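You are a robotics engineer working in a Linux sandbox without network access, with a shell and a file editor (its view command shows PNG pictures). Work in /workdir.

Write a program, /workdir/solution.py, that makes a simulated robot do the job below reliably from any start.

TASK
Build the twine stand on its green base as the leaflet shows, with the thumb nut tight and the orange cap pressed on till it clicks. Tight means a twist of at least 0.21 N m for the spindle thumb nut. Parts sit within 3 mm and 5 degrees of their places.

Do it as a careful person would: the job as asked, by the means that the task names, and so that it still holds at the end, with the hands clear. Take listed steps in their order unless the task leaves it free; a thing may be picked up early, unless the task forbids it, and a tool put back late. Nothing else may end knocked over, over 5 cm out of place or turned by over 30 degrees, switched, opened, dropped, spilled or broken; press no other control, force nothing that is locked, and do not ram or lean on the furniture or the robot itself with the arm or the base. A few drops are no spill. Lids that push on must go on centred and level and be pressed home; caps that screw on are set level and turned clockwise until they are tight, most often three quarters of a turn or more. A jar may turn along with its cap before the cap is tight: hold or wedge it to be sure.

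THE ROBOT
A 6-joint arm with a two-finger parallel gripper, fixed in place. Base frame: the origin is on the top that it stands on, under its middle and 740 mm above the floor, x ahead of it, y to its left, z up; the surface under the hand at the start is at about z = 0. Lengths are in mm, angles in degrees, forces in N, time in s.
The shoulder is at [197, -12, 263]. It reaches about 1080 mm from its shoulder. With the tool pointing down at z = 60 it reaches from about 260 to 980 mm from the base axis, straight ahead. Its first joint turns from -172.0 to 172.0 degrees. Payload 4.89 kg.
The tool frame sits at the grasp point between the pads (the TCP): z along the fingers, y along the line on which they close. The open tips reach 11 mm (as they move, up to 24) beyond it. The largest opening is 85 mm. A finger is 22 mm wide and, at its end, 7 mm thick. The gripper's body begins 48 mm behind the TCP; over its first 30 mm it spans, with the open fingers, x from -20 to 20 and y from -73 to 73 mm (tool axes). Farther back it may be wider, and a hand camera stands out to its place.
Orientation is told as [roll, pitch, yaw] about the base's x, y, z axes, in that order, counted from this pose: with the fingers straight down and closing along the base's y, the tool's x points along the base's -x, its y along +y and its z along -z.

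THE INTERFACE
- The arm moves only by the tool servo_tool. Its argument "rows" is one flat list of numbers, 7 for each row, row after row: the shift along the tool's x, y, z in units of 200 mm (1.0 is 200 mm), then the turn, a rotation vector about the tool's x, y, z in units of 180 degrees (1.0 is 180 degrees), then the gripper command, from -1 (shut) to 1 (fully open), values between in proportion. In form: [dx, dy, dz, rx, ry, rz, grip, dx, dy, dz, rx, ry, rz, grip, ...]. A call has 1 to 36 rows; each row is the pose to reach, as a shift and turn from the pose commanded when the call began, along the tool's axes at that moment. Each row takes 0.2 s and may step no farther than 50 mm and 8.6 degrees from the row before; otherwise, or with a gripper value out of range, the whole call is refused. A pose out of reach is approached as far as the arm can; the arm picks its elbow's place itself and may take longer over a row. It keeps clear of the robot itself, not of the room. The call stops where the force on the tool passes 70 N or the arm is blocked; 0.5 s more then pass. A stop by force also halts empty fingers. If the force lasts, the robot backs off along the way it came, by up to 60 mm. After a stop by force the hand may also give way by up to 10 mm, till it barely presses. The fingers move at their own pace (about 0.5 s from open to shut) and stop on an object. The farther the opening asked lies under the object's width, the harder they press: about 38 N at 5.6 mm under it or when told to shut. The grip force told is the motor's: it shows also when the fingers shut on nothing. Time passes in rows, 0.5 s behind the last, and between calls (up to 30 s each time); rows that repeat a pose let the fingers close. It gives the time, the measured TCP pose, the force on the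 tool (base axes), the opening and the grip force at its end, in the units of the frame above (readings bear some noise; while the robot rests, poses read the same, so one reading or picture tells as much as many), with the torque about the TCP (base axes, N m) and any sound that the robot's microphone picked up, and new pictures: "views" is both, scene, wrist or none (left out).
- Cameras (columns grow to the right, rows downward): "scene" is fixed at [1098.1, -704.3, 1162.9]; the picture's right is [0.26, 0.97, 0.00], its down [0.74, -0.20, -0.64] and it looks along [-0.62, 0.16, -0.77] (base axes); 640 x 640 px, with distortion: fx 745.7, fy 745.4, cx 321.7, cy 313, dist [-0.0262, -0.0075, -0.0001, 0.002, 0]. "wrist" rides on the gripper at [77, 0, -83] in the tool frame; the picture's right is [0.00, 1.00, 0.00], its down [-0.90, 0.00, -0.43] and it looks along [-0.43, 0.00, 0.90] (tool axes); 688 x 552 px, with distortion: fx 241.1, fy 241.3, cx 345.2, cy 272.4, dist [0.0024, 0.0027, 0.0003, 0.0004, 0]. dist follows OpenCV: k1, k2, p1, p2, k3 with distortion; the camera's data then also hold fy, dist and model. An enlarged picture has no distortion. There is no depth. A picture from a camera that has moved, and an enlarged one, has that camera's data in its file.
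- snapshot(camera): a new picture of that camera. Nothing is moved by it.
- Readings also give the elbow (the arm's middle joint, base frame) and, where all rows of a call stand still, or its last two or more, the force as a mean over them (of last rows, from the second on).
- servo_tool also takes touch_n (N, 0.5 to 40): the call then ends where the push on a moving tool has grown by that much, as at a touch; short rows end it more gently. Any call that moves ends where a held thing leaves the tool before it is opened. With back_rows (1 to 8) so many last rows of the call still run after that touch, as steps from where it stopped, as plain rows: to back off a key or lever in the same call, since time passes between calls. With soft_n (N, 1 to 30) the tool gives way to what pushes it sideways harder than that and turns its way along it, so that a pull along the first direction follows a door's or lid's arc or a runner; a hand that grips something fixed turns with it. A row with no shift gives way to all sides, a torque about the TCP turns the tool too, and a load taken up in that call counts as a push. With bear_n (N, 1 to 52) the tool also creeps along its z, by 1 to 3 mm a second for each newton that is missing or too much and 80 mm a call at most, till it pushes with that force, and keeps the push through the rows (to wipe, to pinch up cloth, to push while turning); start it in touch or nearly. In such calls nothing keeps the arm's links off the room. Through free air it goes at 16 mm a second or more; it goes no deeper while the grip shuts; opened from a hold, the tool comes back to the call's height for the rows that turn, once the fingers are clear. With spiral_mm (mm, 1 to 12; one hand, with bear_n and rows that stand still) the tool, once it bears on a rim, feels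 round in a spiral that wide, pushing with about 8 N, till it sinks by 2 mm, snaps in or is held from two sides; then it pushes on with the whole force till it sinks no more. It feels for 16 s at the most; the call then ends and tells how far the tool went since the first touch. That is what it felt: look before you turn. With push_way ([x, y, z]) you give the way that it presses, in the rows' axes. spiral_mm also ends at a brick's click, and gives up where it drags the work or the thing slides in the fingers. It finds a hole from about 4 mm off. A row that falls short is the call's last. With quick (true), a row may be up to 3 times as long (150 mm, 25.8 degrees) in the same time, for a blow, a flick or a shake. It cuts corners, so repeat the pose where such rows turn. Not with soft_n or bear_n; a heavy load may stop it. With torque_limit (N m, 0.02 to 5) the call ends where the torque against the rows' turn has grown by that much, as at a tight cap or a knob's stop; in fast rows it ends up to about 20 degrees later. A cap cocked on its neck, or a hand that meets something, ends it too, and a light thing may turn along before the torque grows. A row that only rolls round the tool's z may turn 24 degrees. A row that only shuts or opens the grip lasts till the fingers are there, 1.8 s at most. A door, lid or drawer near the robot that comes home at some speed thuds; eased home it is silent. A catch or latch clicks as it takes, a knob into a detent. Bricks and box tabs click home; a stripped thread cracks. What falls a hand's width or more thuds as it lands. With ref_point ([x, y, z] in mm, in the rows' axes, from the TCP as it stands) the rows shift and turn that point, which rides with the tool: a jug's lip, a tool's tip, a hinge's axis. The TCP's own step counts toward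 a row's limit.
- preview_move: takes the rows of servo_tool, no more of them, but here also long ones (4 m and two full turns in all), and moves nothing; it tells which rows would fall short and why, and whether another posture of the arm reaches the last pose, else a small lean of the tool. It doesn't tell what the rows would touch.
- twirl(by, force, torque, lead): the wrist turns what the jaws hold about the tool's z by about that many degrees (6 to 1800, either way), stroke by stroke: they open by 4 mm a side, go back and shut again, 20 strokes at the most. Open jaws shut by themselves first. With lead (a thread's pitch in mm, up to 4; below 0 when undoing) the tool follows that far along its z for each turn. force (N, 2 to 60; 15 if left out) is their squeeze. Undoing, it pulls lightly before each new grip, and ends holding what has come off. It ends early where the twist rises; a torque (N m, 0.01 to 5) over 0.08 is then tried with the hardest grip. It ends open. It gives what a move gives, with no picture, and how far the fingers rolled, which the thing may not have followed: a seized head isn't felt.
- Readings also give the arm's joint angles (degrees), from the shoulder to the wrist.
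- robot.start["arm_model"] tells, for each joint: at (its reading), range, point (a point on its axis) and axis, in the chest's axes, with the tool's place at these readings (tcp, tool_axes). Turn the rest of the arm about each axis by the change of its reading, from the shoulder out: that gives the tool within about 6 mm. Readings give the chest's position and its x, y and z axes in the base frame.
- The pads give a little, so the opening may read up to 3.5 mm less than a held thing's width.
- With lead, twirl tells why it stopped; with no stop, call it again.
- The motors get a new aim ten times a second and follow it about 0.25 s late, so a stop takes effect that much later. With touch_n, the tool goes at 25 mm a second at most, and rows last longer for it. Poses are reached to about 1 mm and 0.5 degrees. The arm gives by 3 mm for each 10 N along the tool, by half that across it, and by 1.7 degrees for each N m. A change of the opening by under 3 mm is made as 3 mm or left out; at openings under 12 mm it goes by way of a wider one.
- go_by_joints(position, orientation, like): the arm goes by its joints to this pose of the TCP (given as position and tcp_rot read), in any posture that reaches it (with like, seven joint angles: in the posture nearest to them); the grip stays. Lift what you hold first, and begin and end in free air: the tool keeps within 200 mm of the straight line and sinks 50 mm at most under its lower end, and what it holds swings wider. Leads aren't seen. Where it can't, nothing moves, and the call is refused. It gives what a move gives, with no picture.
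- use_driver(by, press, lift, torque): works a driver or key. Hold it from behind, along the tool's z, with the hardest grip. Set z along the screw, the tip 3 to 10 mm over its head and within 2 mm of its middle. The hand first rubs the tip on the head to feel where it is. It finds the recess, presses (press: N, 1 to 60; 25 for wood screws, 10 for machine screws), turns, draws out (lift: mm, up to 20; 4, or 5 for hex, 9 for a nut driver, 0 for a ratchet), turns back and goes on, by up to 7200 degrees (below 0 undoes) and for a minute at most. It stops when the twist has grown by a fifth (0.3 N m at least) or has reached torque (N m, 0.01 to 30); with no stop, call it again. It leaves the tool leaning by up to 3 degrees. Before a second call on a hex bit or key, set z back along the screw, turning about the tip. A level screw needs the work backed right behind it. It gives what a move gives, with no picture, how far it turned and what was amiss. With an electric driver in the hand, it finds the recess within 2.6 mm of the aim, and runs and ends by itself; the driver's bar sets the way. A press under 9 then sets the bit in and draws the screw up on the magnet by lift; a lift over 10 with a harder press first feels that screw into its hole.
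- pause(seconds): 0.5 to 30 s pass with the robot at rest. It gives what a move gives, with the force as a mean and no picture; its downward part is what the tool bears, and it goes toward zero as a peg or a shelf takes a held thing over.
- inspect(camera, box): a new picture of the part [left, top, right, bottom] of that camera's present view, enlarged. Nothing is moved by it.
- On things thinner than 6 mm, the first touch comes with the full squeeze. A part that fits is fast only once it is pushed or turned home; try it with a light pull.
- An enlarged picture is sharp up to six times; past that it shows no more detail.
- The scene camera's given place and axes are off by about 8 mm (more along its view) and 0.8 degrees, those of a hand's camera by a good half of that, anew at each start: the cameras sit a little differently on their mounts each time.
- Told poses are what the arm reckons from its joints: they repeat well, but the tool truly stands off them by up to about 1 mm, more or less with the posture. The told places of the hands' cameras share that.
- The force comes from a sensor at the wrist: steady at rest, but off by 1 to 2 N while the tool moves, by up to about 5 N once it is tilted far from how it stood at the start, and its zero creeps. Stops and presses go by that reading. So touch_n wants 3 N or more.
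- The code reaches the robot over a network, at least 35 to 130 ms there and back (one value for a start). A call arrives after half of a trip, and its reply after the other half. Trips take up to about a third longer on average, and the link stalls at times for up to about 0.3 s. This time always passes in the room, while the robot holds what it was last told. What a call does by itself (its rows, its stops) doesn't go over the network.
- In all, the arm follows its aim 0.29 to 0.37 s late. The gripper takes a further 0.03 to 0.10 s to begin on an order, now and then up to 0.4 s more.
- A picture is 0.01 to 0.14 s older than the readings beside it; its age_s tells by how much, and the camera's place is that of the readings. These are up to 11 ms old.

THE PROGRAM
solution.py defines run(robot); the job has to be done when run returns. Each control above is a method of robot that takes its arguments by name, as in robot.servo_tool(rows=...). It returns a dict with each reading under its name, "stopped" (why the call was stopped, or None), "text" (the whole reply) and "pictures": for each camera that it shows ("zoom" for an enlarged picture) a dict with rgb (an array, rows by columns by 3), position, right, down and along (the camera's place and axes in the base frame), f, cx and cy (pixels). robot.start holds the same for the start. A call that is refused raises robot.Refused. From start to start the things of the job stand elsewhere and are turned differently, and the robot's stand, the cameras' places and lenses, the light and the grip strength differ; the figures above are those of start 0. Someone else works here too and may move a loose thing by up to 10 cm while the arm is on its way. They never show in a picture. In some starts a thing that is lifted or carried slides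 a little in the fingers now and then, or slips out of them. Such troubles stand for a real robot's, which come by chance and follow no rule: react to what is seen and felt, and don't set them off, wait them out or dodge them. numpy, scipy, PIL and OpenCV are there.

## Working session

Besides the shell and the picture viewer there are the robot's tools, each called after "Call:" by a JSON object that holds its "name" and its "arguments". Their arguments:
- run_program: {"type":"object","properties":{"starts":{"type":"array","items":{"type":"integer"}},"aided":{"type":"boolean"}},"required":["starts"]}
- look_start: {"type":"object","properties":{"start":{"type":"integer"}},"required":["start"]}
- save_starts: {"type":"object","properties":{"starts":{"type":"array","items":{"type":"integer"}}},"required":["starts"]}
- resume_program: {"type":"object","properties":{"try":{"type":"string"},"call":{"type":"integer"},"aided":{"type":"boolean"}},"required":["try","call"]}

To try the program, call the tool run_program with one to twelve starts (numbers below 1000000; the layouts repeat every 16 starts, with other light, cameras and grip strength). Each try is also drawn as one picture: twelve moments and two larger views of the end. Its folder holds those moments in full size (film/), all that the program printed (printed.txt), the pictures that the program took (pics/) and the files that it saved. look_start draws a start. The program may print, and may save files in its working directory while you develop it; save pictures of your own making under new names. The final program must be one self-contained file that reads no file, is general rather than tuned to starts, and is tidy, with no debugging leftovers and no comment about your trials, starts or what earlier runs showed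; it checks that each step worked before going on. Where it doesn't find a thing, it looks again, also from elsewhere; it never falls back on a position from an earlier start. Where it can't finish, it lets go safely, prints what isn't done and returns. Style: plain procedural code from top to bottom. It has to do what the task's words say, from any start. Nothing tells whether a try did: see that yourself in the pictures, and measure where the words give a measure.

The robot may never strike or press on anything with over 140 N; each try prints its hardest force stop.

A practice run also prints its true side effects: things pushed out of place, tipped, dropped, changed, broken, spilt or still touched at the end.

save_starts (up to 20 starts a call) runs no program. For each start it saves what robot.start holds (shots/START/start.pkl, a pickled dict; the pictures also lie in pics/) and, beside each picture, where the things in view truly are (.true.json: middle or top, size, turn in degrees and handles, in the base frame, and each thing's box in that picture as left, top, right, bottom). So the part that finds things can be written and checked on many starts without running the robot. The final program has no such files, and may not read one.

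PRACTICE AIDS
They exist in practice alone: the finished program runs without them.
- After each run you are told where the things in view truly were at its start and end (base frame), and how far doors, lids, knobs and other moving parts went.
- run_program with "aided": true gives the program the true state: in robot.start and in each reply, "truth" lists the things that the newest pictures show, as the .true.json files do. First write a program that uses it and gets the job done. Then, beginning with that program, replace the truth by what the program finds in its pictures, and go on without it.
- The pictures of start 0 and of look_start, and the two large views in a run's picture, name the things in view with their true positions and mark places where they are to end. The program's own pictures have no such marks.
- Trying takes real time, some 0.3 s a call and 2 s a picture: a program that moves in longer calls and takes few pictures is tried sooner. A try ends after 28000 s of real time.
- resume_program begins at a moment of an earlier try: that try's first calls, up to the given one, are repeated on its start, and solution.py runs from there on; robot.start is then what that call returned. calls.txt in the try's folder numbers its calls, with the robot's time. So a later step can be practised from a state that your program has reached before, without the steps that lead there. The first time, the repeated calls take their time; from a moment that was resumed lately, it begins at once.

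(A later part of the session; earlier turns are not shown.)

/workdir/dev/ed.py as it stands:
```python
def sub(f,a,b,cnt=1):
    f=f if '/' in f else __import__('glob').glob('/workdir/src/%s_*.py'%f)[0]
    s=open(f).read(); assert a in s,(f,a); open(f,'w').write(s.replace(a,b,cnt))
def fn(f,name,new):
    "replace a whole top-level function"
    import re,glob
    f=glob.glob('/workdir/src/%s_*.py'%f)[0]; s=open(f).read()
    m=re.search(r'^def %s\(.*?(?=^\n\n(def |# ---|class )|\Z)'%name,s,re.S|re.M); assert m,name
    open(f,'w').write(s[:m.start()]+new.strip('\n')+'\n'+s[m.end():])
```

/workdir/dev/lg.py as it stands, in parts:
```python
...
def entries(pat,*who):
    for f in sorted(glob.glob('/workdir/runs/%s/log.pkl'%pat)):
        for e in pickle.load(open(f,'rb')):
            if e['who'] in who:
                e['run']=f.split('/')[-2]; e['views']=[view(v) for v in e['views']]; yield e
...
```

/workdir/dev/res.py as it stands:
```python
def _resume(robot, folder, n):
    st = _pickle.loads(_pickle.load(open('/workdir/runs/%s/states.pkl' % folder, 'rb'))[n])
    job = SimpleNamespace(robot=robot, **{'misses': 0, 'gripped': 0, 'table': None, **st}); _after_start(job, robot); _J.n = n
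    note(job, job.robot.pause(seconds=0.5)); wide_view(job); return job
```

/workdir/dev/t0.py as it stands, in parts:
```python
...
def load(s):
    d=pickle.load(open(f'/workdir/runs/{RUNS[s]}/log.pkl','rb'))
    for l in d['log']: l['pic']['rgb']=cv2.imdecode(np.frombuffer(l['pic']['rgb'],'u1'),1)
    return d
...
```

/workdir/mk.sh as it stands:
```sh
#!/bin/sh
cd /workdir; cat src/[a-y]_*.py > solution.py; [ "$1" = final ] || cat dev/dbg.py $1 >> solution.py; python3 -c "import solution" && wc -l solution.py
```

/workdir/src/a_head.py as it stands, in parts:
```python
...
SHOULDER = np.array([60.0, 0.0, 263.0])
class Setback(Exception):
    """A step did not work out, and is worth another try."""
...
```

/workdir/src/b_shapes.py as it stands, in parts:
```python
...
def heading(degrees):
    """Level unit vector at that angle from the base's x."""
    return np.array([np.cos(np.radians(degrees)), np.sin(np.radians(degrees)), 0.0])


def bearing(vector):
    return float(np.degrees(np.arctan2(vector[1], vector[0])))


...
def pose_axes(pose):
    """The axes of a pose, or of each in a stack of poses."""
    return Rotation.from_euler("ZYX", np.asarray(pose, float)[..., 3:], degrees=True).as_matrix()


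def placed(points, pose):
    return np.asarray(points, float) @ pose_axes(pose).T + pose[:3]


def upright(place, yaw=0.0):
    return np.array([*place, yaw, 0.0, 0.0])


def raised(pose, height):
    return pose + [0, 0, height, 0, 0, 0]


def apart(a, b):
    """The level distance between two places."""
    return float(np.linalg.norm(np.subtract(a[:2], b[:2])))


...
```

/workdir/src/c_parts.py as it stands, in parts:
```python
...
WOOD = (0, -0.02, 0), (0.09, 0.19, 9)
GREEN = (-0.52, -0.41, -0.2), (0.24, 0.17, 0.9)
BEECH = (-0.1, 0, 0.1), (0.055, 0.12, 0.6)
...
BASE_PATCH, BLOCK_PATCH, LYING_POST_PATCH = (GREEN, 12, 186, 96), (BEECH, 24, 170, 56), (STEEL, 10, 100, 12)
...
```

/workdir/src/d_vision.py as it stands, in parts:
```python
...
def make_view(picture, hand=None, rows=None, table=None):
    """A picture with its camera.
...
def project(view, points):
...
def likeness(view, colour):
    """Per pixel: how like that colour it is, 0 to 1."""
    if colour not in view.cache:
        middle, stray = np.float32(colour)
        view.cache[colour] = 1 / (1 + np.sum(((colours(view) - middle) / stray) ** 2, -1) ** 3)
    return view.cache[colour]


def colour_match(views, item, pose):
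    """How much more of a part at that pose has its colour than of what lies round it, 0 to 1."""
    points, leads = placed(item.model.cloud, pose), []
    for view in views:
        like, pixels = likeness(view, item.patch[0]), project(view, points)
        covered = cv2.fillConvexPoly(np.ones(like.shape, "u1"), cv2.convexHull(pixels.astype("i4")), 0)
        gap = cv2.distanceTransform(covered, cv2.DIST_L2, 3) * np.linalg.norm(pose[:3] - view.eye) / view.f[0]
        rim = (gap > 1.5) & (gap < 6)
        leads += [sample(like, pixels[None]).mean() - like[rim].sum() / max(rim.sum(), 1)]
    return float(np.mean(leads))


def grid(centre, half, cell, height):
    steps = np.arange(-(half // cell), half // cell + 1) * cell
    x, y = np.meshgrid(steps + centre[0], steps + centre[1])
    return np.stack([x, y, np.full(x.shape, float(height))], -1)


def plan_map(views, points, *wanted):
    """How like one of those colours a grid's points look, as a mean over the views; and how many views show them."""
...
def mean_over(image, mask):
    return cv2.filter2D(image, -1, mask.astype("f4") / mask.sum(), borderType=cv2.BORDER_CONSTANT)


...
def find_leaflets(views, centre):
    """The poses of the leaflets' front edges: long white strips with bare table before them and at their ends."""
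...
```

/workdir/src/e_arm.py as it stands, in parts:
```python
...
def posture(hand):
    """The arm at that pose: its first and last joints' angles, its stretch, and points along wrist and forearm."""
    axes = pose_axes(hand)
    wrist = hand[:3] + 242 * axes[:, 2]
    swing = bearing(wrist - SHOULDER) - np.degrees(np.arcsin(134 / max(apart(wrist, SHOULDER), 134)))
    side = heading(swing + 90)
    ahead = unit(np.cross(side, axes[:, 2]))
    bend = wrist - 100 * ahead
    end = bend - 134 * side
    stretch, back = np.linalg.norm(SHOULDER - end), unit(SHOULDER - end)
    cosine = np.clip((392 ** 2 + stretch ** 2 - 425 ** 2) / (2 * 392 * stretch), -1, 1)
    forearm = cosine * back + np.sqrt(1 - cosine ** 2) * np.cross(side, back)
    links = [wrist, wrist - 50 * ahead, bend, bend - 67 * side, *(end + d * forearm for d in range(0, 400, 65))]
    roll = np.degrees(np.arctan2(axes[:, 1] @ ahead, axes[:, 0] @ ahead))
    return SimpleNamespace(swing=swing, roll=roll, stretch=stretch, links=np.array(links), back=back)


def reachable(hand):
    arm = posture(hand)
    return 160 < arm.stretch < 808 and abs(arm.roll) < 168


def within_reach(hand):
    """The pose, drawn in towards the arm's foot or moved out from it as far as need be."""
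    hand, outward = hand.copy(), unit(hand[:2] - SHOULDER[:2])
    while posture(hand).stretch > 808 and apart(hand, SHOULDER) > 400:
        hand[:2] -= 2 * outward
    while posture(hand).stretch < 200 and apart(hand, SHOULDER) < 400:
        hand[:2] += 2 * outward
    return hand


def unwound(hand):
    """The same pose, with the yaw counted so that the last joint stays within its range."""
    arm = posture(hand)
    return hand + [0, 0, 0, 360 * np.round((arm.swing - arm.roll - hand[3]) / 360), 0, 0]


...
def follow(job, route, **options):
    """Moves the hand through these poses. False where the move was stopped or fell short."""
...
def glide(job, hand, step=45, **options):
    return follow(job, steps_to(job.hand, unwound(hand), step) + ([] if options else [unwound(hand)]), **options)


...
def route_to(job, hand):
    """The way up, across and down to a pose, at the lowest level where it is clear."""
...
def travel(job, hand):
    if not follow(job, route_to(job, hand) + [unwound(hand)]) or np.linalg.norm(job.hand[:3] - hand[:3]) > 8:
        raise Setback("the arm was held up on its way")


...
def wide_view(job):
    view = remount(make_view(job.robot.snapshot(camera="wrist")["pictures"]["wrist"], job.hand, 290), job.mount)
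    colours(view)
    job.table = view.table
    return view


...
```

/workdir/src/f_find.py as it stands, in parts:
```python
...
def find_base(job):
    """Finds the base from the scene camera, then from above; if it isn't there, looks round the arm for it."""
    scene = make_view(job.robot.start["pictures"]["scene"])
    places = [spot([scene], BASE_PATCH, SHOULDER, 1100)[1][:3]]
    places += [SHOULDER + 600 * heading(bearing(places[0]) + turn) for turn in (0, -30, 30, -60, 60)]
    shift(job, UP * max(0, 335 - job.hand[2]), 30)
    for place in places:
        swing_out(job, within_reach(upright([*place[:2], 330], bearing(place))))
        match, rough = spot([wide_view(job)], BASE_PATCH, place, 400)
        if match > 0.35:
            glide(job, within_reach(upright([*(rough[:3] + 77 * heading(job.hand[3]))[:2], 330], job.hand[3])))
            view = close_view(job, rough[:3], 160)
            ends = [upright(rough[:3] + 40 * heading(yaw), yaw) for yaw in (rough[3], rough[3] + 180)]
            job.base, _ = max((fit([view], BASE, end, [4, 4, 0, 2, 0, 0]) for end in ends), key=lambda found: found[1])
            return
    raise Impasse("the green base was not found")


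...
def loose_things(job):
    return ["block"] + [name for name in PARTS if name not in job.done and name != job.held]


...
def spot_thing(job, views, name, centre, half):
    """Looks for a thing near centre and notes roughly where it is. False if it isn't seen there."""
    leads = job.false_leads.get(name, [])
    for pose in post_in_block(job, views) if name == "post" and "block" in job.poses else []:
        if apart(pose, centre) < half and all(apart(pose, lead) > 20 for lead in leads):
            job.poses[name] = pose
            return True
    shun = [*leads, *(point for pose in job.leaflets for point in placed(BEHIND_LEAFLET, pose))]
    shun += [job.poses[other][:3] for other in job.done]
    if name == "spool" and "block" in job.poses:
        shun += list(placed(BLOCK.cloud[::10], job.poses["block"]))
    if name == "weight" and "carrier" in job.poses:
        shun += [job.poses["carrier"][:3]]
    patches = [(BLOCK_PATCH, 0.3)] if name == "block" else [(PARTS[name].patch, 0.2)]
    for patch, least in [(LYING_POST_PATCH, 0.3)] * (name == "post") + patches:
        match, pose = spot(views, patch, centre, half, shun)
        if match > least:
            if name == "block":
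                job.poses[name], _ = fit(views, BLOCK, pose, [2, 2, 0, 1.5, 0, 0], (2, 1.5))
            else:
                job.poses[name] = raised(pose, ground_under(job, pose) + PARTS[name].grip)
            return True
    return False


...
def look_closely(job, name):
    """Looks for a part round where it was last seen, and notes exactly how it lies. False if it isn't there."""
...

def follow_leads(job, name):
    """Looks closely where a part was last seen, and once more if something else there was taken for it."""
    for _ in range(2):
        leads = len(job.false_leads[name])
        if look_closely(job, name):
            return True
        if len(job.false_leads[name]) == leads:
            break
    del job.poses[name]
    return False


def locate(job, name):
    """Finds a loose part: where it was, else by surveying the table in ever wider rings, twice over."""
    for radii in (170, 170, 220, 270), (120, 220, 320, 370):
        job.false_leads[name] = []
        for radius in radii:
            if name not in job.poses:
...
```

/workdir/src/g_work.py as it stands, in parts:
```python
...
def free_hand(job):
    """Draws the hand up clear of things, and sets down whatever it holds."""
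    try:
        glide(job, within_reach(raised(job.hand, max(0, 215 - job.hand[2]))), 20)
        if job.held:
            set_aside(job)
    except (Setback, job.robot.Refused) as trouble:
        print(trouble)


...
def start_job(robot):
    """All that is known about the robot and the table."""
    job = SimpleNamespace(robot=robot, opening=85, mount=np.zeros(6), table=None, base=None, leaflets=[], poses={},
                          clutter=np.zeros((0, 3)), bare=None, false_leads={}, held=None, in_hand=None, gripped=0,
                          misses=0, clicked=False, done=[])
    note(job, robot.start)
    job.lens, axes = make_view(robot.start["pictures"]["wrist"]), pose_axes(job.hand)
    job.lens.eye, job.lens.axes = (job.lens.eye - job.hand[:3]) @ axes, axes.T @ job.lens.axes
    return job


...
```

```bash
cd /workdir && cat > /tmp/e.py <<'E'
exec(open('/workdir/dev/ed.py').read())
sub('d','''    points, leads = placed(item.model.cloud, pose), []
    for view in views:
        like, pixels = likeness(view, item.patch[0]), project(view, points)''','''    points, leads = placed(item.model.cloud, pose), []
    middle, (magenta, red, brightness) = item.patch[0]
    for view in views:
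        like, pixels = likeness(view, (middle, (magenta, red, 2 * brightness))), project(view, points)''')
fn('d','spot','''
def spot(views, patch, centre, half, least, shun=()):
    """The pose on the table of a patch of colour with table round it, the nearer to centre the better; or None.

    patch: its colour, its height, and a disc's diameter or a rectangle's length and width; least: the match that it
    needs, 0 to 1. Places near the points in shun, and those beyond the arm's working ring, are passed over.
    """
    colour, height, *size = patch
    cell, gap = 2 if max(size) < 50 else 4, 2 + height / 5
    points, offsets = grid(centre, half + max(size) / 2, cell, height), grid((0, 0), max(size) * 0.6 + 24, cell, 0)
    like, _ = plan_map(views, points, colour)
    ground, _ = plan_map(views, points, *(other for other in (WOOD, BEECH, GREEN) if other != colour))
    off, reach = (np.linalg.norm(points[..., :2] - place[:2], axis=-1) for place in (centre, SHOULDER))
    favour, best, found = (off < half) * (reach > 270) * (reach < 1030) * (1 - 0.4 * (off / half) ** 2), 0, None
    if len(shun):
        favour *= np.isinf(cKDTree(np.array(shun)[:, :2]).query(points[..., :2], distance_upper_bound=20)[0])
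    for yaw in range(0, 180, 4) if len(size) == 2 else [0]:
        local = np.abs(offsets @ pose_axes(upright((0, 0, 0), yaw)))[..., :2]
        out = np.max((local if len(size) == 2 else np.linalg.norm(local, axis=-1)[..., None]) - np.divide(size, 2), -1)
        match = mean_over(like, out < -1) * mean_over(ground * (1 - like), (out > gap) & (out < gap + 10))
        merit = favour * match * (match > least)
        if merit.max() > best:
            best, found = merit.max(), upright(points.reshape(-1, 3)[merit.argmax()] * [1, 1, 0], yaw)
    return found
''')
sub('f','''    places = [spot([scene], BASE_PATCH, SHOULDER, 1100)[1][:3]]
    places += [SHOULDER + 600 * heading(bearing(places[0]) + turn) for turn in (0, -30, 30, -60, 60)]''',
'''    places = [spot([scene], BASE_PATCH, SHOULDER, 3000, 0)[:3]]
    places += [SHOULDER + 600 * heading(bearing(places[0] - SHOULDER) + turn) for turn in (0, -30, 30)]''') if 0 else None
sub('f','''    places = [spot([scene], BASE_PATCH, SHOULDER, 1100)[1][:3]]
    places += [SHOULDER + 600 * heading(bearing(places[0]) + turn) for turn in (0, -30, 30, -60, 60)]''',
'''    middle = scene.eye - scene.axes[:, 2] * scene.eye[2] / scene.axes[2, 2]
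    seen = spot([scene], BASE_PATCH, middle, 700, 0.05)
    places = [middle] if seen is None else [seen[:3], middle]
    places += [SHOULDER + 600 * heading(bearing(middle - SHOULDER) + turn) for turn in (0, -30, 30)]''')
sub('f','''        match, rough = spot([wide_view(job)], BASE_PATCH, place, 400)
        if match > 0.35:''','''        rough = spot([wide_view(job)], BASE_PATCH, place, 400, 0.35)
        if rough is not None:''')
sub('f','''        match, pose = spot(views, patch, centre, half, shun)
        if match > least:''','''        pose = spot(views, patch, centre, half, least, shun)
        if pose is not None:''')
sub('f','''        if apart(pose, centre) < half and all(apart(pose, lead) > 20 for lead in leads):''',
'''        if apart(pose, centre) < (15 if name in job.lifted else half) and all(apart(pose, at) > 20 for at in leads):''')
sub('g','''    del job.poses[name]
    glide(job, within_reach(raised(job.hand, 35)), 7)''','''    job.lifted.add(name)
    del job.poses[name]
    glide(job, within_reach(raised(job.hand, 35)), 7)''')
sub('g','''misses=0, clicked=False, done=[])''','''misses=0, stops=0, clicked=False, lifted=set(), done=[])''')
fn('f','follow_leads','''
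def follow_leads(job, name):
    """Looks closely where a part was last seen, and once more if something else there was taken for it."""
    for _ in range(2):
        leads = len(job.false_leads[name])
        try:
            if look_closely(job, name):
                return True
        except Setback as setback:
            print(setback)
            job.false_leads[name] += [job.poses[name][:3]]
            break
        if len(job.false_leads[name]) == leads:
            break
    del job.poses[name]
    return False
''')
sub('e','''    """The arm at that pose: its first and last joints' angles, its stretch, and points along wrist and forearm."""''',
'''    """The arm at that pose.

    swing, roll: its first and last joints' angles; stretch: from the shoulder to the forearm's end; elbow: how far
    that is ahead of the shoulder; links: points along the wrist and the forearm.
    """''')
sub('e','''    return SimpleNamespace(swing=swing, roll=roll, stretch=stretch, links=np.array(links), back=back)''',
'''    elbow = (links[-1] - SHOULDER) @ heading(swing)
    return SimpleNamespace(swing=swing, roll=roll, stretch=stretch, elbow=elbow, links=np.array(links))''')
sub('e','''    arm = posture(hand)
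    return 160 < arm.stretch < 808 and abs(arm.roll) < 168''','''    """Whether the arm can take that pose with its elbow off the wall behind it and its forearm off the table."""
    arm = posture(hand)
    return 160 < arm.stretch < 808 and abs(arm.roll) < 168 and arm.elbow > -95 and arm.links[:, 2].min() > 95''')
sub('e','''    while posture(hand).stretch < 200 and apart(hand, SHOULDER) < 400:''','''    while (posture(hand).stretch < 200 or posture(hand).elbow < -70) and apart(hand, SHOULDER) < 600:''')
sub('e','''    if not follow(job, route_to(job, hand) + [unwound(hand)]) or np.linalg.norm(job.hand[:3] - hand[:3]) > 8:
        raise Setback("the arm was held up on its way")''','''    if not follow(job, route_to(job, hand) + [unwound(hand)]) or np.linalg.norm(job.hand[:3] - hand[:3]) > 8:
        job.stops += bool(job.reply["stopped"])
        raise (Setback if job.stops < 3 else Impasse)("the arm was held up on its way")''')
sub('g','''    except (Setback, job.robot.Refused) as trouble:''','''    except (Setback, Impasse, job.robot.Refused) as trouble:''')
sub('/workdir/dev/res.py',"'misses': 0,","'misses': 0, 'stops': 0, 'lifted': set(),")
E
python3 /tmp/e.py && grep -n "\.back" src/*.py; cat > /tmp/a.py <<'E'
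exec(open('/workdir/dev/lg.py').read())
import json
for s in [0,1,2,3,4,5,6,7,8,9,10,11,12,13,14,15,16,17,18,19,22,27,35,43]:
    st=pickle.load(open('shots/%d/start.pkl'%s,'rb'))
    t=json.load(open(glob.glob('shots/%d/pics/*scene*.true.json'%s)[0]))
    t=t['things'] if isinstance(t,dict) else t
    if s==0: print([x['name'] for x in t])
    scene=make_view(st['pictures']['scene']); middle = scene.eye - scene.axes[:, 2] * scene.eye[2] / scene.axes[2, 2]
    b=spot([scene], BASE_PATCH, middle, 700, 0.05); b2=spot([scene], BASE_PATCH, middle, 700, 0.3)
    h=np.array([*st['position'],*st['tcp_rot'][::-1]])
    print(s,middle.round(),b[:4].round(), b2 is not None, 'start elbow',round(posture(h).elbow), h.round())
E
python3 /tmp/a.py
```

```text
['spool carrier', 'twine spool', 'centring cone', 'square guide post', 'guide pulley', 'drag weight', 'spindle thumb nut', 'post cap', 'twine stand leaflet', 'drilled beech block', 'medium round battery', 'medium round battery']
0 [ 157. -455.    0.] [ 281. -527.    0.  136.] True start elbow 57 [ 146. -553.  389.    0.    0.    0.]
1 [ 415. -262.    0.] [ 663. -182.    0.    0.] True start elbow 49 [605. -30. 356.  -0.  -0.   0.]
2 [ 327. -320.    0.] [ 575. -232.    0.    0.] True start elbow -28 [ 264. -423.  350.    0.    0.    0.]
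3 [ 503. -328.    0.] [ 659. -208.    0.    0.] True start elbow 43 [ 399. -421.  360.    0.    0.    0.]
4 [ 147. -490.    0.] [ 275. -534.    0.  136.] True start elbow -41 [  40. -449.  319.    0.    0.    0.]
5 [ 486. -391.    0.] [ 670. -171.    0.    0.] True start elbow 52 [ 177. -532.  338.   -0.    0.    0.]
6 [ 446. -205.    0.] [ 650. -197.    0.    0.] True start elbow 102 [ 424. -484.  397.    0.    0.    0.]
7 [588. 188.   0.] [892.  44.   0.   0.] True start elbow -25 [365. 362. 349.   0.   0.   0.]
8 [ 364. -212.    0.] [ 708. -184.    0.    0.] True start elbow -6 [ 279. -441.  355.    0.    0.   -0.]
9 [ 507. -232.    0.] [ 643. -188.    0.    0.] True start elbow -2 [ 445. -307.  340.    0.   -0.    0.]
10 [ 415. -231.    0.] [ 679. -191.    0.    0.] True start elbow -128 [428. 112. 388.   0.   0.   0.]
11 [ 435. -177.    0.] [ 811. -213.    0.    0.] True start elbow -278 [127.  56. 353.  14.  32. -23.]
12 [ 502. -174.    0.] [ 674. -166.    0.    0.] True start elbow -124 [ 425. -108.  340.   -0.    0.   -0.]
13 [ 451. -277.    0.] [ 671. -197.    0.    0.] True start elbow -19 [ 365. -368.  352.    0.    0.    0.]
14 [ 478. -248.    0.] [ 630. -216.    0.    0.] True start elbow -35 [ 508. -120.  350.    0.    0.    0.]
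15 [ 363. -223.    0.] [ 611. -179.    0.    0.] True start elbow -57 [441. 191. 295.   0.   0.   0.]
16 [ -22. -455.    0.] [ 306. -531.    0.  136.] True start elbow -64 [ 106. -435.  354.    0.    0.    0.]
17 [ 561. -190.    0.] [ 677. -178.    0.    0.] True start elbow -54 [468. 131. 294.  -0.   0.   0.]
18 [ 285. -324.    0.] [ 561. -256.    0.    0.] True start elbow 121 [ 260. -591.  391.    0.    0.    0.]
19 [ 469. -110.   -0.] [ 653. -190.    0.    0.] True start elbow -75 [ 268. -370.  341.   -0.    0.    0.]
22 [ 603. -153.    0.] [ 671. -193.    0.    0.] True start elbow 58 [ 584. -152.  322.    0.    0.    0.]
27 [528.  28.   0.] [ 856. -208.    0.    0.] True start elbow -278 [127.  56. 352.  14.  32. -23.]
35 [ 488. -318.    0.] [ 688. -198.    0.    0.] True start elbow -57 [502.   7. 348.   0.   0.  -0.]
43 [510. -51.   0.] [ 866. -223.    0.    0.] True start elbow -166 [349. 169. 298.   0.   0.   0.]
```

```bash
cd /workdir && cat > /tmp/a.py <<'E'
exec(open('/workdir/dev/lg.py').read())
import json
N=dict(carrier='spool carrier', spool='twine spool', cone='centring cone', nut='spindle thumb nut', post='square guide post', pulley='guide pulley', weight='drag weight', cap='post cap',block='drilled beech block')
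seen=set()
for pat in ('019_*','017_*','024_*'):
  for e in entries(pat,'survey'):
    s=int(e['run'].split('start')[1])
    if s in seen: continue
    seen.add(s)
    t=json.load(open(glob.glob('shots/%d/pics/*scene*.true.json'%s)[0])); t=t['things'] if isinstance(t,dict) else t
    P={x['name']:np.array(x['centre']) for x in t if 'centre' in x}
    c=placed([-40,0,0],e['base'])
    job=SimpleNamespace(base=e['base'],poses={},done=[],held=None,false_leads={},lifted=set(),leaflets=find_leaflets(e['views'],c))
    for n in loose_things(job): spot_thing(job,e['views'],n,c,520)
    print(s,{n:(round(apart(job.poses[n],P[N[n]])) if n in job.poses else 'MISS') for n in N if N[n] in P})
E
time python3 /tmp/a.py
```

```text
1 {'carrier': 8, 'spool': 9, 'cone': 3, 'nut': 4, 'post': 8, 'pulley': 6, 'weight': 7, 'cap': 9}
14 {'carrier': 4, 'spool': 2, 'cone': 0, 'nut': 3, 'post': 2, 'pulley': 2, 'weight': 2, 'cap': 1}
15 {'carrier': 5, 'spool': 7, 'cone': 5, 'nut': 4, 'post': 4, 'pulley': 3, 'weight': 4, 'cap': 4}
2 {'carrier': 8, 'spool': 14, 'cone': 9, 'nut': 9, 'post': 10, 'pulley': 8, 'weight': 8, 'cap': 7}
3 {'carrier': 3, 'spool': 2, 'cone': 3, 'nut': 3, 'post': 0, 'pulley': 4, 'weight': 2, 'cap': 1}
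4 {'carrier': 5, 'spool': 6, 'cone': 6, 'nut': 2, 'post': 3, 'pulley': 1, 'weight': 3, 'cap': 6, 'block': 3}
5 {'carrier': 3, 'spool': 5, 'cone': 2, 'nut': 2, 'post': 1, 'pulley': 2, 'weight': 1, 'cap': 1}
6 {'carrier': 0, 'spool': 5, 'cone': 2, 'nut': 2, 'post': 3, 'pulley': 2, 'weight': 3, 'cap': 5}
8 {'carrier': 3, 'spool': 3, 'cone': 3, 'nut': 4, 'post': 3, 'pulley': 2, 'weight': 2, 'cap': 3}
0 {'carrier': 2, 'spool': 4, 'cone': 2, 'nut': 2, 'post': 0, 'pulley': 2, 'weight': 1, 'cap': 3, 'block': 0}
10 {'carrier': 3, 'spool': 4, 'cone': 2, 'nut': 4, 'post': 3, 'pulley': 3, 'weight': 1, 'cap': 5}
11 {'carrier': 1, 'spool': 5, 'cone': 7, 'nut': 3, 'post': 6, 'pulley': 4, 'weight': 2, 'cap': 2}
12 {'carrier': 4, 'spool': 1, 'cone': 10, 'nut': 3, 'post': 5, 'pulley': 2, 'weight': 5, 'cap': 1}
13 {'carrier': 4, 'spool': 1, 'cone': 1, 'nut': 3, 'post': 2, 'pulley': 3, 'weight': 2, 'cap': 4, 'block': 1}
7 {'carrier': 5, 'spool': 5, 'cone': 5, 'nut': 3, 'post': 3, 'pulley': 2, 'weight': 4, 'cap': 3}
9 {'carrier': 7, 'spool': 4, 'cone': 5, 'nut': 8, 'post': 8, 'pulley': 4, 'weight': 7, 'cap': 5, 'block': 7}
real	4m58.961s
user	4m58.971s
sys	0m7.320s
```

```bash
cd /workdir && ./mk.sh
```

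```text
1294 solution.py
```

Call:
{"name": "run_program", "arguments": {"starts": [100,101,102,103,104,105,106,107,108,109,110,111], "aided": true}}

```text
start 100: the program ran to its end; ended at 734 s after 385 calls; force stops 0; side effects: none; picture: runs/025_start100/film.png
truly, at the start (base frame, mm): spool carrier middle [307.0, -747.0, 11.0], turned 49.0 degrees; twine spool middle [493.0, -659.0, 37.0], turned -5.0 degrees; centring cone middle [249.0, -794.0, 12.0], turned -140.0 degrees; square guide post middle [195.0, -695.0, 61.0], turned 127.0 degrees; guide pulley middle [384.0, -511.0, 7.0], turned 139.0 degrees; drag weight middle [259.0, -388.0, 6.0], turned -95.0 degrees; spindle thumb nut middle [383.0, -654.0, 8.0], turned 34.0 degrees; post cap middle [60.0, -450.0, 9.0], turned 44.0 degrees; medium round battery middle [43.0, -358.0, 25.0], turned 160.0 degrees; medium round battery middle [-10.0, -411.0, 25.0], turned -175.0 degrees; drilled beech block middle [165.0, -656.0, 13.0], turned 127.0 degrees; large round battery middle [-32.0, -339.0, 31.0], turned 110.0 degrees; large round battery middle [21.0, -286.0, 31.0], turned 85.0 degrees; large round battery middle [-85.0, -392.0, 31.0], turned 135.0 degrees; twine stand leaflet middle [27.0, -772.0, 133.0], turned 135.0 degrees
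truly, at the end (base frame, mm): spool carrier middle [295.0, -561.0, 24.0], turned -24.0 degrees; twine spool middle [296.0, -561.0, 61.0], turned -95.0 degrees; centring cone middle [296.0, -561.0, 98.0], turned -36.0 degrees; square guide post middle [223.0, -489.0, 69.0], turned 45.0 degrees; guide pulley middle [223.0, -489.0, 96.0], turned 108.0 degrees; drag weight middle [223.0, -489.0, 109.0], turned 175.0 degrees; spindle thumb nut middle [295.0, -561.0, 118.0], turned 70.0 degrees; post cap middle [223.0, -489.0, 124.0], turned 89.0 degrees; drilled beech block middle [165.0, -656.0, 13.0], turned 127.0 degrees; medium round battery middle [43.0, -358.0, 25.0], turned 160.0 degrees; medium round battery middle [-10.0, -411.0, 25.0], turned -175.0 degrees; large round battery middle [21.0, -286.0, 31.0], turned 85.0 degrees; large round battery middle [-32.0, -339.0, 31.0], turned 110.0 degrees; twine stand leaflet middle [27.0, -772.0, 133.0], turned 135.0 degrees; large round battery middle [-85.0, -392.0, 31.0], turned 135.0 degrees
                                                                                                                                                                                                                                                                                                                                                                                                                                                                                                                                                                                                                                                                                                                                                                                                                                                                                                                                                                                                                                                                                                                                                                                                                                                                                                                                                                                       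                                                                                                                                                                                                                                                                                                                                                                                                                                                                                                                                                                                                                                                                                                                                                                                                                                                                                                                                                                                                                                                                                                                                                                                          
cpu 139 calls 385

start 101: the program ran to its end; ended at 775 s after 385 calls; force stops 0; side effects: none; picture: runs/025_start101/film.png
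truly, at the start (base frame, mm): spool carrier middle [864.0, -341.0, 11.0], turned -15.0 degrees; twine spool middle [881.0, -250.0, 37.0], turned -53.0 degrees; centring cone middle [465.0, -357.0, 12.0], turned 59.0 degrees; square guide post middle [711.0, -328.0, 61.0], turned 166.0 degrees; guide pulley middle [506.0, -349.0, 7.0], turned 122.0 degrees; drag weight middle [528.0, -244.0, 6.0], turned -3.0 degrees; spindle thumb nut middle [512.0, -292.0, 8.0], turned -102.0 degrees; post cap middle [933.0, -180.0, 9.0], turned 85.0 degrees; battery leaflet middle [144.0, -527.0, 133.0], turned -180.0 degrees; battery case lid middle [144.0, -343.0, 43.0], turned -180.0 degrees; large round battery middle [316.0, -338.0, 31.0], turned -180.0 degrees
truly, at the end (base frame, mm): spool carrier middle [704.0, -188.0, 24.0], turned 3.0 degrees; twine spool middle [705.0, -188.0, 61.0], turned -143.0 degrees; centring cone middle [705.0, -188.0, 98.0], turned 60.0 degrees; square guide post middle [602.0, -188.0, 69.0], turned 90.0 degrees; guide pulley middle [602.0, -188.0, 96.0], turned -164.0 degrees; drag weight middle [603.0, -188.0, 109.0], turned 13.0 degrees; spindle thumb nut middle [704.0, -188.0, 118.0], turned -105.0 degrees; post cap middle [602.0, -188.0, 124.0], turned 55.0 degrees; drilled beech block middle [663.0, -317.0, 13.0], turned 166.0 degrees; medium round battery middle [382.0, -223.0, 25.0], turned -155.0 degrees; medium round battery middle [382.0, -298.0, 25.0], turned -130.0 degrees; large round battery middle [316.0, -188.0, 31.0], turned 130.0 degrees; twine stand leaflet middle [590.0, -514.0, 133.0], turned 178.0 degrees; large round battery middle [316.0, -263.0, 31.0], turned 155.0 degrees; large round battery middle [316.0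, -338.0, 31.0], turned -180.0 degrees
                                                                                                                                                                                                                                                                                                                                                                                                                                                                                                                                                                                                                                                                                                                                                                                                                                                                                                                                                                                                                                                                                                                                                                                                                                                                                                                                                                                                                                                                                                                                                                                                                                                                                                                                                                                                                                                                                                                                                                                                                                                                                                                                                                                                                                                                                                                                                                                                                                                         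                                                                                                                        
cpu 140 calls 385

start 102: the program ran to its end; ended at 791 s after 387 calls; force stops 0; side effects: none; picture: runs/025_start102/film.png
truly, at the start (base frame, mm): spool carrier middle [832.0, -59.0, 11.0], turned 127.0 degrees; twine spool middle [874.0, -232.0, 37.0], turned -138.0 degrees; centring cone middle [606.0, -261.0, 13.0], turned 92.0 degrees; square guide post middle [714.0, -328.0, 61.0], turned -180.0 degrees; guide pulley middle [443.0, -180.0, 7.0], turned 41.0 degrees; drag weight middle [522.0, -256.0, 6.0], turned -160.0 degrees; spindle thumb nut middle [657.0, -42.0, 8.0], turned -126.0 degrees; post cap middle [780.0, -346.0, 9.0], turned -165.0 degrees; drilled beech block middle [664.0, -328.0, 13.0], turned -180.0 degrees; medium round battery middle [382.0, -223.0, 25.0], turned -155.0 degrees; medium round battery middle [382.0, -298.0, 25.0], turned -130.0 degrees; large round battery middle [316.0, -263.0, 31.0], turned 155.0 degrees; large round battery middle [316.0, -188.0, 31.0], turned 130.0 degrees; large round battery middle [316.0, -338.0, 31.0], turned -180.0 degrees; twine stand leaflet middle [723.0, -516.0, 133.0], turned 178.0 degrees
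truly, at the end (base frame, mm): spool carrier middle [704.0, -188.0, 24.0], turned 70.0 degrees; twine spool middle [703.0, -188.0, 61.0], turned 133.0 degrees; centring cone middle [704.0, -188.0, 98.0], turned -46.0 degrees; square guide post middle [602.0, -188.0, 69.0], turned 180.0 degrees; guide pulley middle [602.0, -188.0, 96.0], turned 103.0 degrees; drag weight middle [602.0, -188.0, 109.0], turned -100.0 degrees; spindle thumb nut middle [704.0, -188.0, 118.0], turned -152.0 degrees; post cap middle [602.0, -188.0, 124.0], turned 135.0 degrees; drilled beech block middle [664.0, -328.0, 13.0], turned -180.0 degrees; medium round battery middle [382.0, -223.0, 25.0], turned -155.0 degrees; medium round battery middle [382.0, -298.0, 25.0], turned -130.0 degrees; large round battery middle [316.0, -188.0, 31.0], turned 130.0 degrees; large round battery middle [316.0, -263.0, 31.0], turned 155.0 degrees; twine stand leaflet middle [723.0, -516.0, 133.0], turned 178.0 degrees; large round battery middle [316.0, -338.0, 31.0], turned -180.0 degrees
                                                                                                                                                                                                                                                                                                                                                                                                                                                                                                                                                                                                                                                                                                                                                                                                                                                                                                                                                                                                                                                                                                                                                                                                                                                                                                                                                                            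                                                                                                                                                                                                                                                                                                                                                                                                                                                                                                                                                                                                                                                                                                                                                                                                                                                                                                                                                                                                                                                                                                                                                                                                     
cpu 148 calls 387

start 103: the program ran to its end; ended at 757 s after 402 calls; force stops 0; side effects: none; picture: runs/025_start103/film.png
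truly, at the start (base frame, mm): spool carrier middle [633.0, 67.0, 11.0], turned 26.0 degrees; twine spool middle [698.0, -42.0, 37.0], turned -89.0 degrees; centring cone middle [619.0, 180.0, 12.0], turned -74.0 degrees; square guide post middle [819.0, 195.0, 61.0], turned -10.0 degrees; guide pulley middle [970.0, -119.0, 7.0], turned 95.0 degrees; drag weight middle [888.0, -106.0, 6.0], turned -159.0 degrees; spindle thumb nut middle [986.0, 106.0, 8.0], turned -35.0 degrees; post cap middle [715.0, 126.0, 9.0], turned 64.0 degrees
truly, at the end (base frame, mm): spool carrier middle [845.0, 38.0, 25.0], turned -34.0 degrees; twine spool middle [845.0, 38.0, 61.0], turned -11.0 degrees; centring cone middle [845.0, 38.0, 98.0], turned -164.0 degrees; square guide post middle [947.0, 38.0, 69.0], turned -90.0 degrees; guide pulley middle [947.0, 38.0, 96.0], turned 124.0 degrees; drag weight middle [947.0, 38.0, 109.0], turned 139.0 degrees; spindle thumb nut middle [845.0, 38.0, 118.0], turned -115.0 degrees; post cap middle [947.0, 38.0, 124.0], turned 139.0 degrees; drilled beech block middle [868.0, 186.0, 13.0], turned -10.0 degrees; medium round battery middle [1167.0, 73.0, 25.0], turned 25.0 degrees; medium round battery middle [1167.0, 148.0, 25.0], turned 50.0 degrees; twine stand leaflet middle [933.0, 358.0, 133.0], turned 3.0 degrees; large round battery middle [1233.0, 38.0, 31.0], turned -50.0 degrees; large round battery middle [1233.0, 113.0, 31.0], turned -25.0 degrees; large round battery middle [1233.0, 188.0, 31.0], turned 0.0 degrees
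                                                                                                                                                                                                                                                                                                                                                                                                                                                                                                                                                                                                                                                                                                                                                                                                                                                                                                                                                                                                                                                                                                                                                                                                                                                                                                                                                                                                                                                                                                                                                                                                                                                                                                                                                                                                                                                                                                                                                                                                                                                                                                                                                                                                                                                                                                                                                                                                                                                                                                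                                                                                 
cpu 142 calls 402

start 104: the program ran to its end; ended at 815 s after 423 calls; force stops 0; side effects: none; picture: runs/025_start104/film.png
truly, at the start (base frame, mm): spool carrier middle [875.0, -189.0, 11.0], turned -118.0 degrees; twine spool middle [643.0, -66.0, 37.0], turned 88.0 degrees; centring cone middle [484.0, -111.0, 12.0], turned -89.0 degrees; square guide post middle [729.0, -325.0, 61.0], turned -179.0 degrees; guide pulley middle [508.0, -275.0, 7.0], turned -72.0 degrees; drag weight middle [457.0, -185.0, 6.0], turned 97.0 degrees; spindle thumb nut middle [510.0, -14.0, 8.0], turned -19.0 degrees; post cap middle [653.0, -261.0, 9.0], turned -7.0 degrees; medium round battery middle [382.0, -223.0, 25.0], turned -155.0 degrees; large round battery middle [316.0, -188.0, 31.0], turned 130.0 degrees; medium round battery middle [382.0, -298.0, 25.0], turned -130.0 degrees; large round battery middle [316.0, -263.0, 31.0], turned 155.0 degrees; drilled beech block middle [679.0, -326.0, 13.0], turned -179.0 degrees
truly, at the end (base frame, mm): spool carrier middle [705.0, -188.0, 24.0], turned -176.0 degrees; twine spool middle [705.0, -188.0, 61.0], turned 27.0 degrees; centring cone middle [705.0, -188.0, 98.0], turned -113.0 degrees; square guide post middle [602.0, -188.0, 69.0], turned 90.0 degrees; guide pulley middle [602.0, -187.0, 96.0], turned -12.0 degrees; drag weight middle [602.0, -188.0, 109.0], turned 133.0 degrees; spindle thumb nut middle [704.0, -188.0, 118.0], turned -8.0 degrees; post cap middle [602.0, -188.0, 124.0], turned -111.0 degrees; drilled beech block middle [679.0, -326.0, 13.0], turned -179.0 degrees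; medium round battery middle [382.0, -223.0, 25.0], turned -155.0 degrees; medium round battery middle [382.0, -298.0, 25.0], turned -130.0 degrees; twine stand leaflet middle [602.0, -482.0, 133.0], turned -179.0 degrees; large round battery middle [316.0, -188.0, 31.0], turned 130.0 degrees; large round battery middle [316.0, -263.0, 31.0], turned 155.0 degrees; large round battery middle [316.0, -338.0, 31.0], turned -180.0 degrees
                                                                                                                                                                                                                                                                                                                                                                                                                                                                                                                                                                                                                                                                                                                                                                                                                                                                                                                                                                                                                                                                                                                                                                                                                                                                                                                                                                                                                                                                                                                                                                                                                                                                                                                                                                                                                                                                                                                                                                                                                                        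                                                                                                                                                                                                                                                                                                                                                                                                                                                                                                                                         
cpu 144 calls 423

start 105: the program ran to its end; ended at 806 s after 427 calls; force stops 0; side effects: none; picture: runs/025_start105/film.png
truly, at the start (base frame, mm): spool carrier middle [858.0, -293.0, 11.0], turned 31.0 degrees; twine spool middle [876.0, -101.0, 37.0], turned 120.0 degrees; centring cone middle [760.0, -255.0, 13.0], turned -161.0 degrees; square guide post middle [628.0, -299.0, 61.0], turned -179.0 degrees; guide pulley middle [762.0, -110.0, 7.0], turned -15.0 degrees; drag weight middle [401.0, -359.0, 6.0], turned 78.0 degrees; spindle thumb nut middle [578.0, -362.0, 8.0], turned 174.0 degrees; post cap middle [899.0, -195.0, 9.0], turned -62.0 degrees; medium round battery middle [382.0, -223.0, 25.0], turned -155.0 degrees; large round battery middle [316.0, -188.0, 31.0], turned 130.0 degrees; drilled beech block middle [578.0, -300.0, 13.0], turned -179.0 degrees; large round battery middle [316.0, -263.0, 31.0], turned 155.0 degrees; medium round battery middle [382.0, -298.0, 25.0], turned -130.0 degrees
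truly, at the end (base frame, mm): spool carrier middle [704.0, -188.0, 25.0], turned -31.0 degrees; twine spool middle [704.0, -187.0, 61.0], turned 29.0 degrees; centring cone middle [704.0, -187.0, 98.0], turned 15.0 degrees; square guide post middle [602.0, -187.0, 69.0], turned -180.0 degrees; guide pulley middle [602.0, -188.0, 96.0], turned 15.0 degrees; drag weight middle [602.0, -188.0, 109.0], turned 166.0 degrees; spindle thumb nut middle [704.0, -187.0, 118.0], turned 64.0 degrees; post cap middle [602.0, -187.0, 124.0], turned -151.0 degrees; drilled beech block middle [578.0, -300.0, 13.0], turned -179.0 degrees; medium round battery middle [382.0, -223.0, 25.0], turned -155.0 degrees; medium round battery middle [382.0, -298.0, 25.0], turned -130.0 degrees; large round battery middle [316.0, -188.0, 31.0], turned 130.0 degrees; large round battery middle [316.0, -263.0, 31.0], turned 155.0 degrees; twine stand leaflet middle [665.0, -526.0, 133.0], turned -180.0 degrees; large round battery middle [316.0, -338.0, 31.0], turned -180.0 degrees
                                                                                                                                                                                                                                                                                                                                                                                                                                                                                                                                                                                                                                                                                                                                                                                                                                                                                                                                                                                                                                                                                                                                                                                                                                                                                                                                                                              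                                                                                                                                                                                                                                                                                                                                                                                                                                                                                                                                                                                                                                                                                                                                                                                                                                                                                                                                                                                                                                                                                                                                                                                                   
cpu 152 calls 427

start 106: the program ran to its end; ended at 874 s after 432 calls; force stops 0; side effects: none; picture: runs/025_start106/film.png
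truly, at the start (base frame, mm): spool carrier middle [820.0, -70.0, 11.0], turned 174.0 degrees; twine spool middle [852.0, -324.0, 37.0], turned -29.0 degrees; centring cone middle [734.0, -223.0, 26.0], turned -37.0 degrees; square guide post middle [706.0, -322.0, 61.0], turned 177.0 degrees; guide pulley middle [529.0, -288.0, 7.0], turned 66.0 degrees; drag weight middle [597.0, -253.0, 6.0], turned -97.0 degrees; spindle thumb nut middle [487.0, -219.0, 8.0], turned 107.0 degrees; post cap middle [722.0, -391.0, 9.0], turned 176.0 degrees; medium round battery middle [383.0, -298.0, 25.0], turned -130.0 degrees; medium round battery middle [383.0, -223.0, 25.0], turned -155.0 degrees; large round battery middle [317.0, -263.0, 31.0], turned 155.0 degrees; large round battery middle [317.0, -338.0, 31.0], turned -180.0 degrees; drilled beech block middle [656.0, -320.0, 13.0], turned 177.0 degrees; large round battery middle [317.0, -188.0, 31.0], turned 130.0 degrees; twine stand leaflet middle [665.0, -527.0, 133.0], turned 180.0 degrees
truly, at the end (base frame, mm): spool carrier middle [705.0, -188.0, 25.0], turned 141.0 degrees; twine spool middle [706.0, -189.0, 61.0], turned 61.0 degrees; centring cone middle [706.0, -188.0, 98.0], turned -16.0 degrees; square guide post middle [603.0, -188.0, 69.0], turned 180.0 degrees; guide pulley middle [603.0, -188.0, 96.0], turned 127.0 degrees; drag weight middle [603.0, -188.0, 109.0], turned 1.0 degrees; spindle thumb nut middle [705.0, -188.0, 118.0], turned 54.0 degrees; post cap middle [603.0, -188.0, 124.0], turned -143.0 degrees; drilled beech block middle [656.0, -320.0, 13.0], turned 177.0 degrees; medium round battery middle [383.0, -223.0, 25.0], turned -155.0 degrees; medium round battery middle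 [383.0, -298.0, 25.0], turned -130.0 degrees; large round battery middle [317.0, -188.0, 31.0], turned 130.0 degrees; large round battery middle [317.0, -263.0, 31.0], turned 155.0 degrees; twine stand leaflet middle [665.0, -527.0, 133.0], turned 180.0 degrees; large round battery middle [317.0, -338.0, 31.0], turned -180.0 degrees
                                                                                                                                                                                                                                                                                                                                                                                                                                                                                                                                                                                                                                                                                                                                                                                                                                                                                                                                                                                                                                                                                                                                                                                                                                                                                                                                                                                                                                                                                                                                                                                                                                                                                                                                                                                                                                                                                                                                                                                                                                                                                                                                                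                                                                                                                                                                                                                                                                                                                                                                                                                                 
cpu 172 calls 432

start 107: the program ran to its end; ended at 782 s after 387 calls; force stops 0; side effects: none; picture: runs/025_start107/film.png
truly, at the start (base frame, mm): spool carrier middle [901.0, -322.0, 11.0], turned -62.0 degrees; twine spool middle [593.0, -98.0, 37.0], turned -17.0 degrees; centring cone middle [969.0, -28.0, 13.0], turned -36.0 degrees; square guide post middle [855.0, -67.0, 61.0], turned -3.0 degrees; guide pulley middle [685.0, -355.0, 7.0], turned 92.0 degrees; drag weight middle [746.0, -102.0, 6.0], turned 32.0 degrees; spindle thumb nut middle [923.0, -145.0, 8.0], turned 80.0 degrees; post cap middle [634.0, -351.0, 9.0], turned -83.0 degrees; clothes basket middle [315.0, 88.0, 43.0], turned 0.0 degrees; folded red t-shirt middle [184.0, -265.0, 50.0], turned 0.0 degrees
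truly, at the end (base frame, mm): spool carrier middle [795.0, -212.0, 25.0], turned 0.0 degrees; twine spool middle [795.0, -212.0, 61.0], turned -92.0 degrees; centring cone middle [795.0, -212.0, 98.0], turned -165.0 degrees; square guide post middle [897.0, -212.0, 69.0], turned -90.0 degrees; guide pulley middle [897.0, -211.0, 96.0], turned 165.0 degrees; drag weight middle [897.0, -211.0, 109.0], turned -28.0 degrees; spindle thumb nut middle [795.0, -212.0, 118.0], turned 121.0 degrees; post cap middle [897.0, -212.0, 124.0], turned -22.0 degrees; drilled beech block middle [905.0, -69.0, 13.0], turned -3.0 degrees; medium round battery middle [1117.0, -177.0, 25.0], turned 25.0 degrees; medium round battery middle [1117.0, -102.0, 25.0], turned 50.0 degrees; large round battery middle [1183.0, -212.0, 31.0], turned -50.0 degrees; twine stand leaflet middle [854.0, 114.0, 133.0], turned 1.0 degrees; large round battery middle [1183.0, -137.0, 31.0], turned -25.0 degrees; large round battery middle [1183.0, -62.0, 31.0], turned 0.0 degrees
                                                                                                                                                                                                                                                                                                                                                                                                                                                                                                                                                                                                                                                                                                                                                                                                                                                                                                                                                                                                                                                                                                                                                                                                                                                                                                                                                                                       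                                                                                                                                                                                                                                                                                                                                                                                                                                                                                                                                                                                                                                                                                                                                                                                                                                                                                                                                                                                                                                                                                                                                                                                          
cpu 132 calls 387

start 108: the program ran to its end; ended at 896 s after 462 calls; force stops 0; side effects: none; picture: runs/025_start108/film.png
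truly, at the start (base frame, mm): spool carrier middle [858.0, -352.0, 11.0], turned -165.0 degrees; twine spool middle [729.0, -51.0, 37.0], turned 96.0 degrees; centring cone middle [451.0, -65.0, 13.0], turned 9.0 degrees; square guide post middle [735.0, -336.0, 61.0], turned 161.0 degrees; guide pulley middle [543.0, -62.0, 7.0], turned -39.0 degrees; drag weight middle [467.0, -212.0, 6.0], turned 174.0 degrees; spindle thumb nut middle [424.0, -42.0, 8.0], turned 125.0 degrees; post cap middle [855.0, -236.0, 9.0], turned 135.0 degrees; medium round battery middle [382.0, -223.0, 25.0], turned -155.0 degrees; large round battery middle [316.0, -188.0, 31.0], turned 130.0 degrees; medium round battery middle [382.0, -298.0, 25.0], turned -130.0 degrees; large round battery middle [316.0, -263.0, 31.0], turned 155.0 degrees; large round battery middle [316.0, -338.0, 31.0], turned -180.0 degrees
truly, at the end (base frame, mm): spool carrier middle [705.0, -187.0, 24.0], turned 140.0 degrees; twine spool middle [705.0, -187.0, 61.0], turned 17.0 degrees; centring cone middle [705.0, -187.0, 98.0], turned -148.0 degrees; square guide post middle [602.0, -188.0, 69.0], turned 90.0 degrees; guide pulley middle [603.0, -187.0, 96.0], turned 53.0 degrees; drag weight middle [603.0, -188.0, 109.0], turned -171.0 degrees; spindle thumb nut middle [704.0, -187.0, 118.0], turned 133.0 degrees; post cap middle [602.0, -188.0, 124.0], turned 179.0 degrees; drilled beech block middle [688.0, -319.0, 13.0], turned 161.0 degrees; medium round battery middle [382.0, -223.0, 25.0], turned -155.0 degrees; medium round battery middle [382.0, -298.0, 25.0], turned -130.0 degrees; large round battery middle [316.0, -188.0, 31.0], turned 130.0 degrees; large round battery middle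 [316.0, -263.0, 31.0], turned 155.0 degrees; twine stand leaflet middle [716.0, -520.0, 133.0], turned -179.0 degrees; large round battery middle [316.0, -338.0, 31.0], turned -180.0 degrees
                                                                                                                                                                                                                                                                                                                                                                                                                                                                                                                                                                                                                                                                                                                                                                                                                                                                                                                                                                                                                                                                                                                                                                                                                                                                                                                                                                                                                                                                                                                                                                                                                                                                                                                                                                                                                                                                                                                                                                                                                                                                                                                                                                                                                                                                                                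                                                                                                                                                                                                                                                                                 
cpu 154 calls 462

start 109: the program ran to its end; ended at 882 s after 448 calls; force stops 0; side effects: none; picture: runs/025_start109/film.png
truly, at the start (base frame, mm): spool carrier middle [851.0, -309.0, 11.0], turned 37.0 degrees; twine spool middle [814.0, -100.0, 37.0], turned 176.0 degrees; centring cone middle [671.0, -190.0, 26.0], turned 80.0 degrees; square guide post middle [621.0, -318.0, 61.0], turned 161.0 degrees; guide pulley middle [478.0, -183.0, 7.0], turned 125.0 degrees; drag weight middle [599.0, -59.0, 6.0], turned -125.0 degrees; spindle thumb nut middle [466.0, -414.0, 8.0], turned -146.0 degrees; post cap middle [921.0, -274.0, 9.0], turned 172.0 degrees
truly, at the end (base frame, mm): spool carrier middle [705.0, -188.0, 25.0], turned 94.0 degrees; twine spool middle [706.0, -188.0, 61.0], turned 92.0 degrees; centring cone middle [705.0, -188.0, 98.0], turned 63.0 degrees; square guide post middle [603.0, -188.0, 69.0], turned 180.0 degrees; guide pulley middle [603.0, -188.0, 96.0], turned -174.0 degrees; drag weight middle [603.0, -188.0, 109.0], turned 144.0 degrees; spindle thumb nut middle [705.0, -188.0, 118.0], turned -139.0 degrees; post cap middle [603.0, -188.0, 124.0], turned 158.0 degrees; drilled beech block middle [573.0, -301.0, 13.0], turned 161.0 degrees; medium round battery middle [383.0, -223.0, 25.0], turned -155.0 degrees; medium round battery middle [383.0, -298.0, 25.0], turned -130.0 degrees; large round battery middle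 [317.0, -188.0, 31.0], turned 130.0 degrees; large round battery middle [317.0, -263.0, 31.0], turned 155.0 degrees; twine stand leaflet middle [745.0, -512.0, 133.0], turned -178.0 degrees; large round battery middle [317.0, -338.0, 31.0], turned -180.0 degrees
                                                                                                                                                                                                                                                                                                                                                                                                                                                                                                                                                                                                                                                                                                                                                                                                                                                                                                                                                                                                                                                                                                                                                                                                                                                                                                                                                                                                                                                                                                                                                                                                                                                                                                                                                                                                                                                                                                                                                                                                                                                                                                                                                                                                                        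                                                                                                                                                                                                                                                                                                                                                         
cpu 164 calls 448

start 110: the program ran to its end; ended at 755 s after 384 calls; force stops 0; side effects: none; picture: runs/025_start110/film.png
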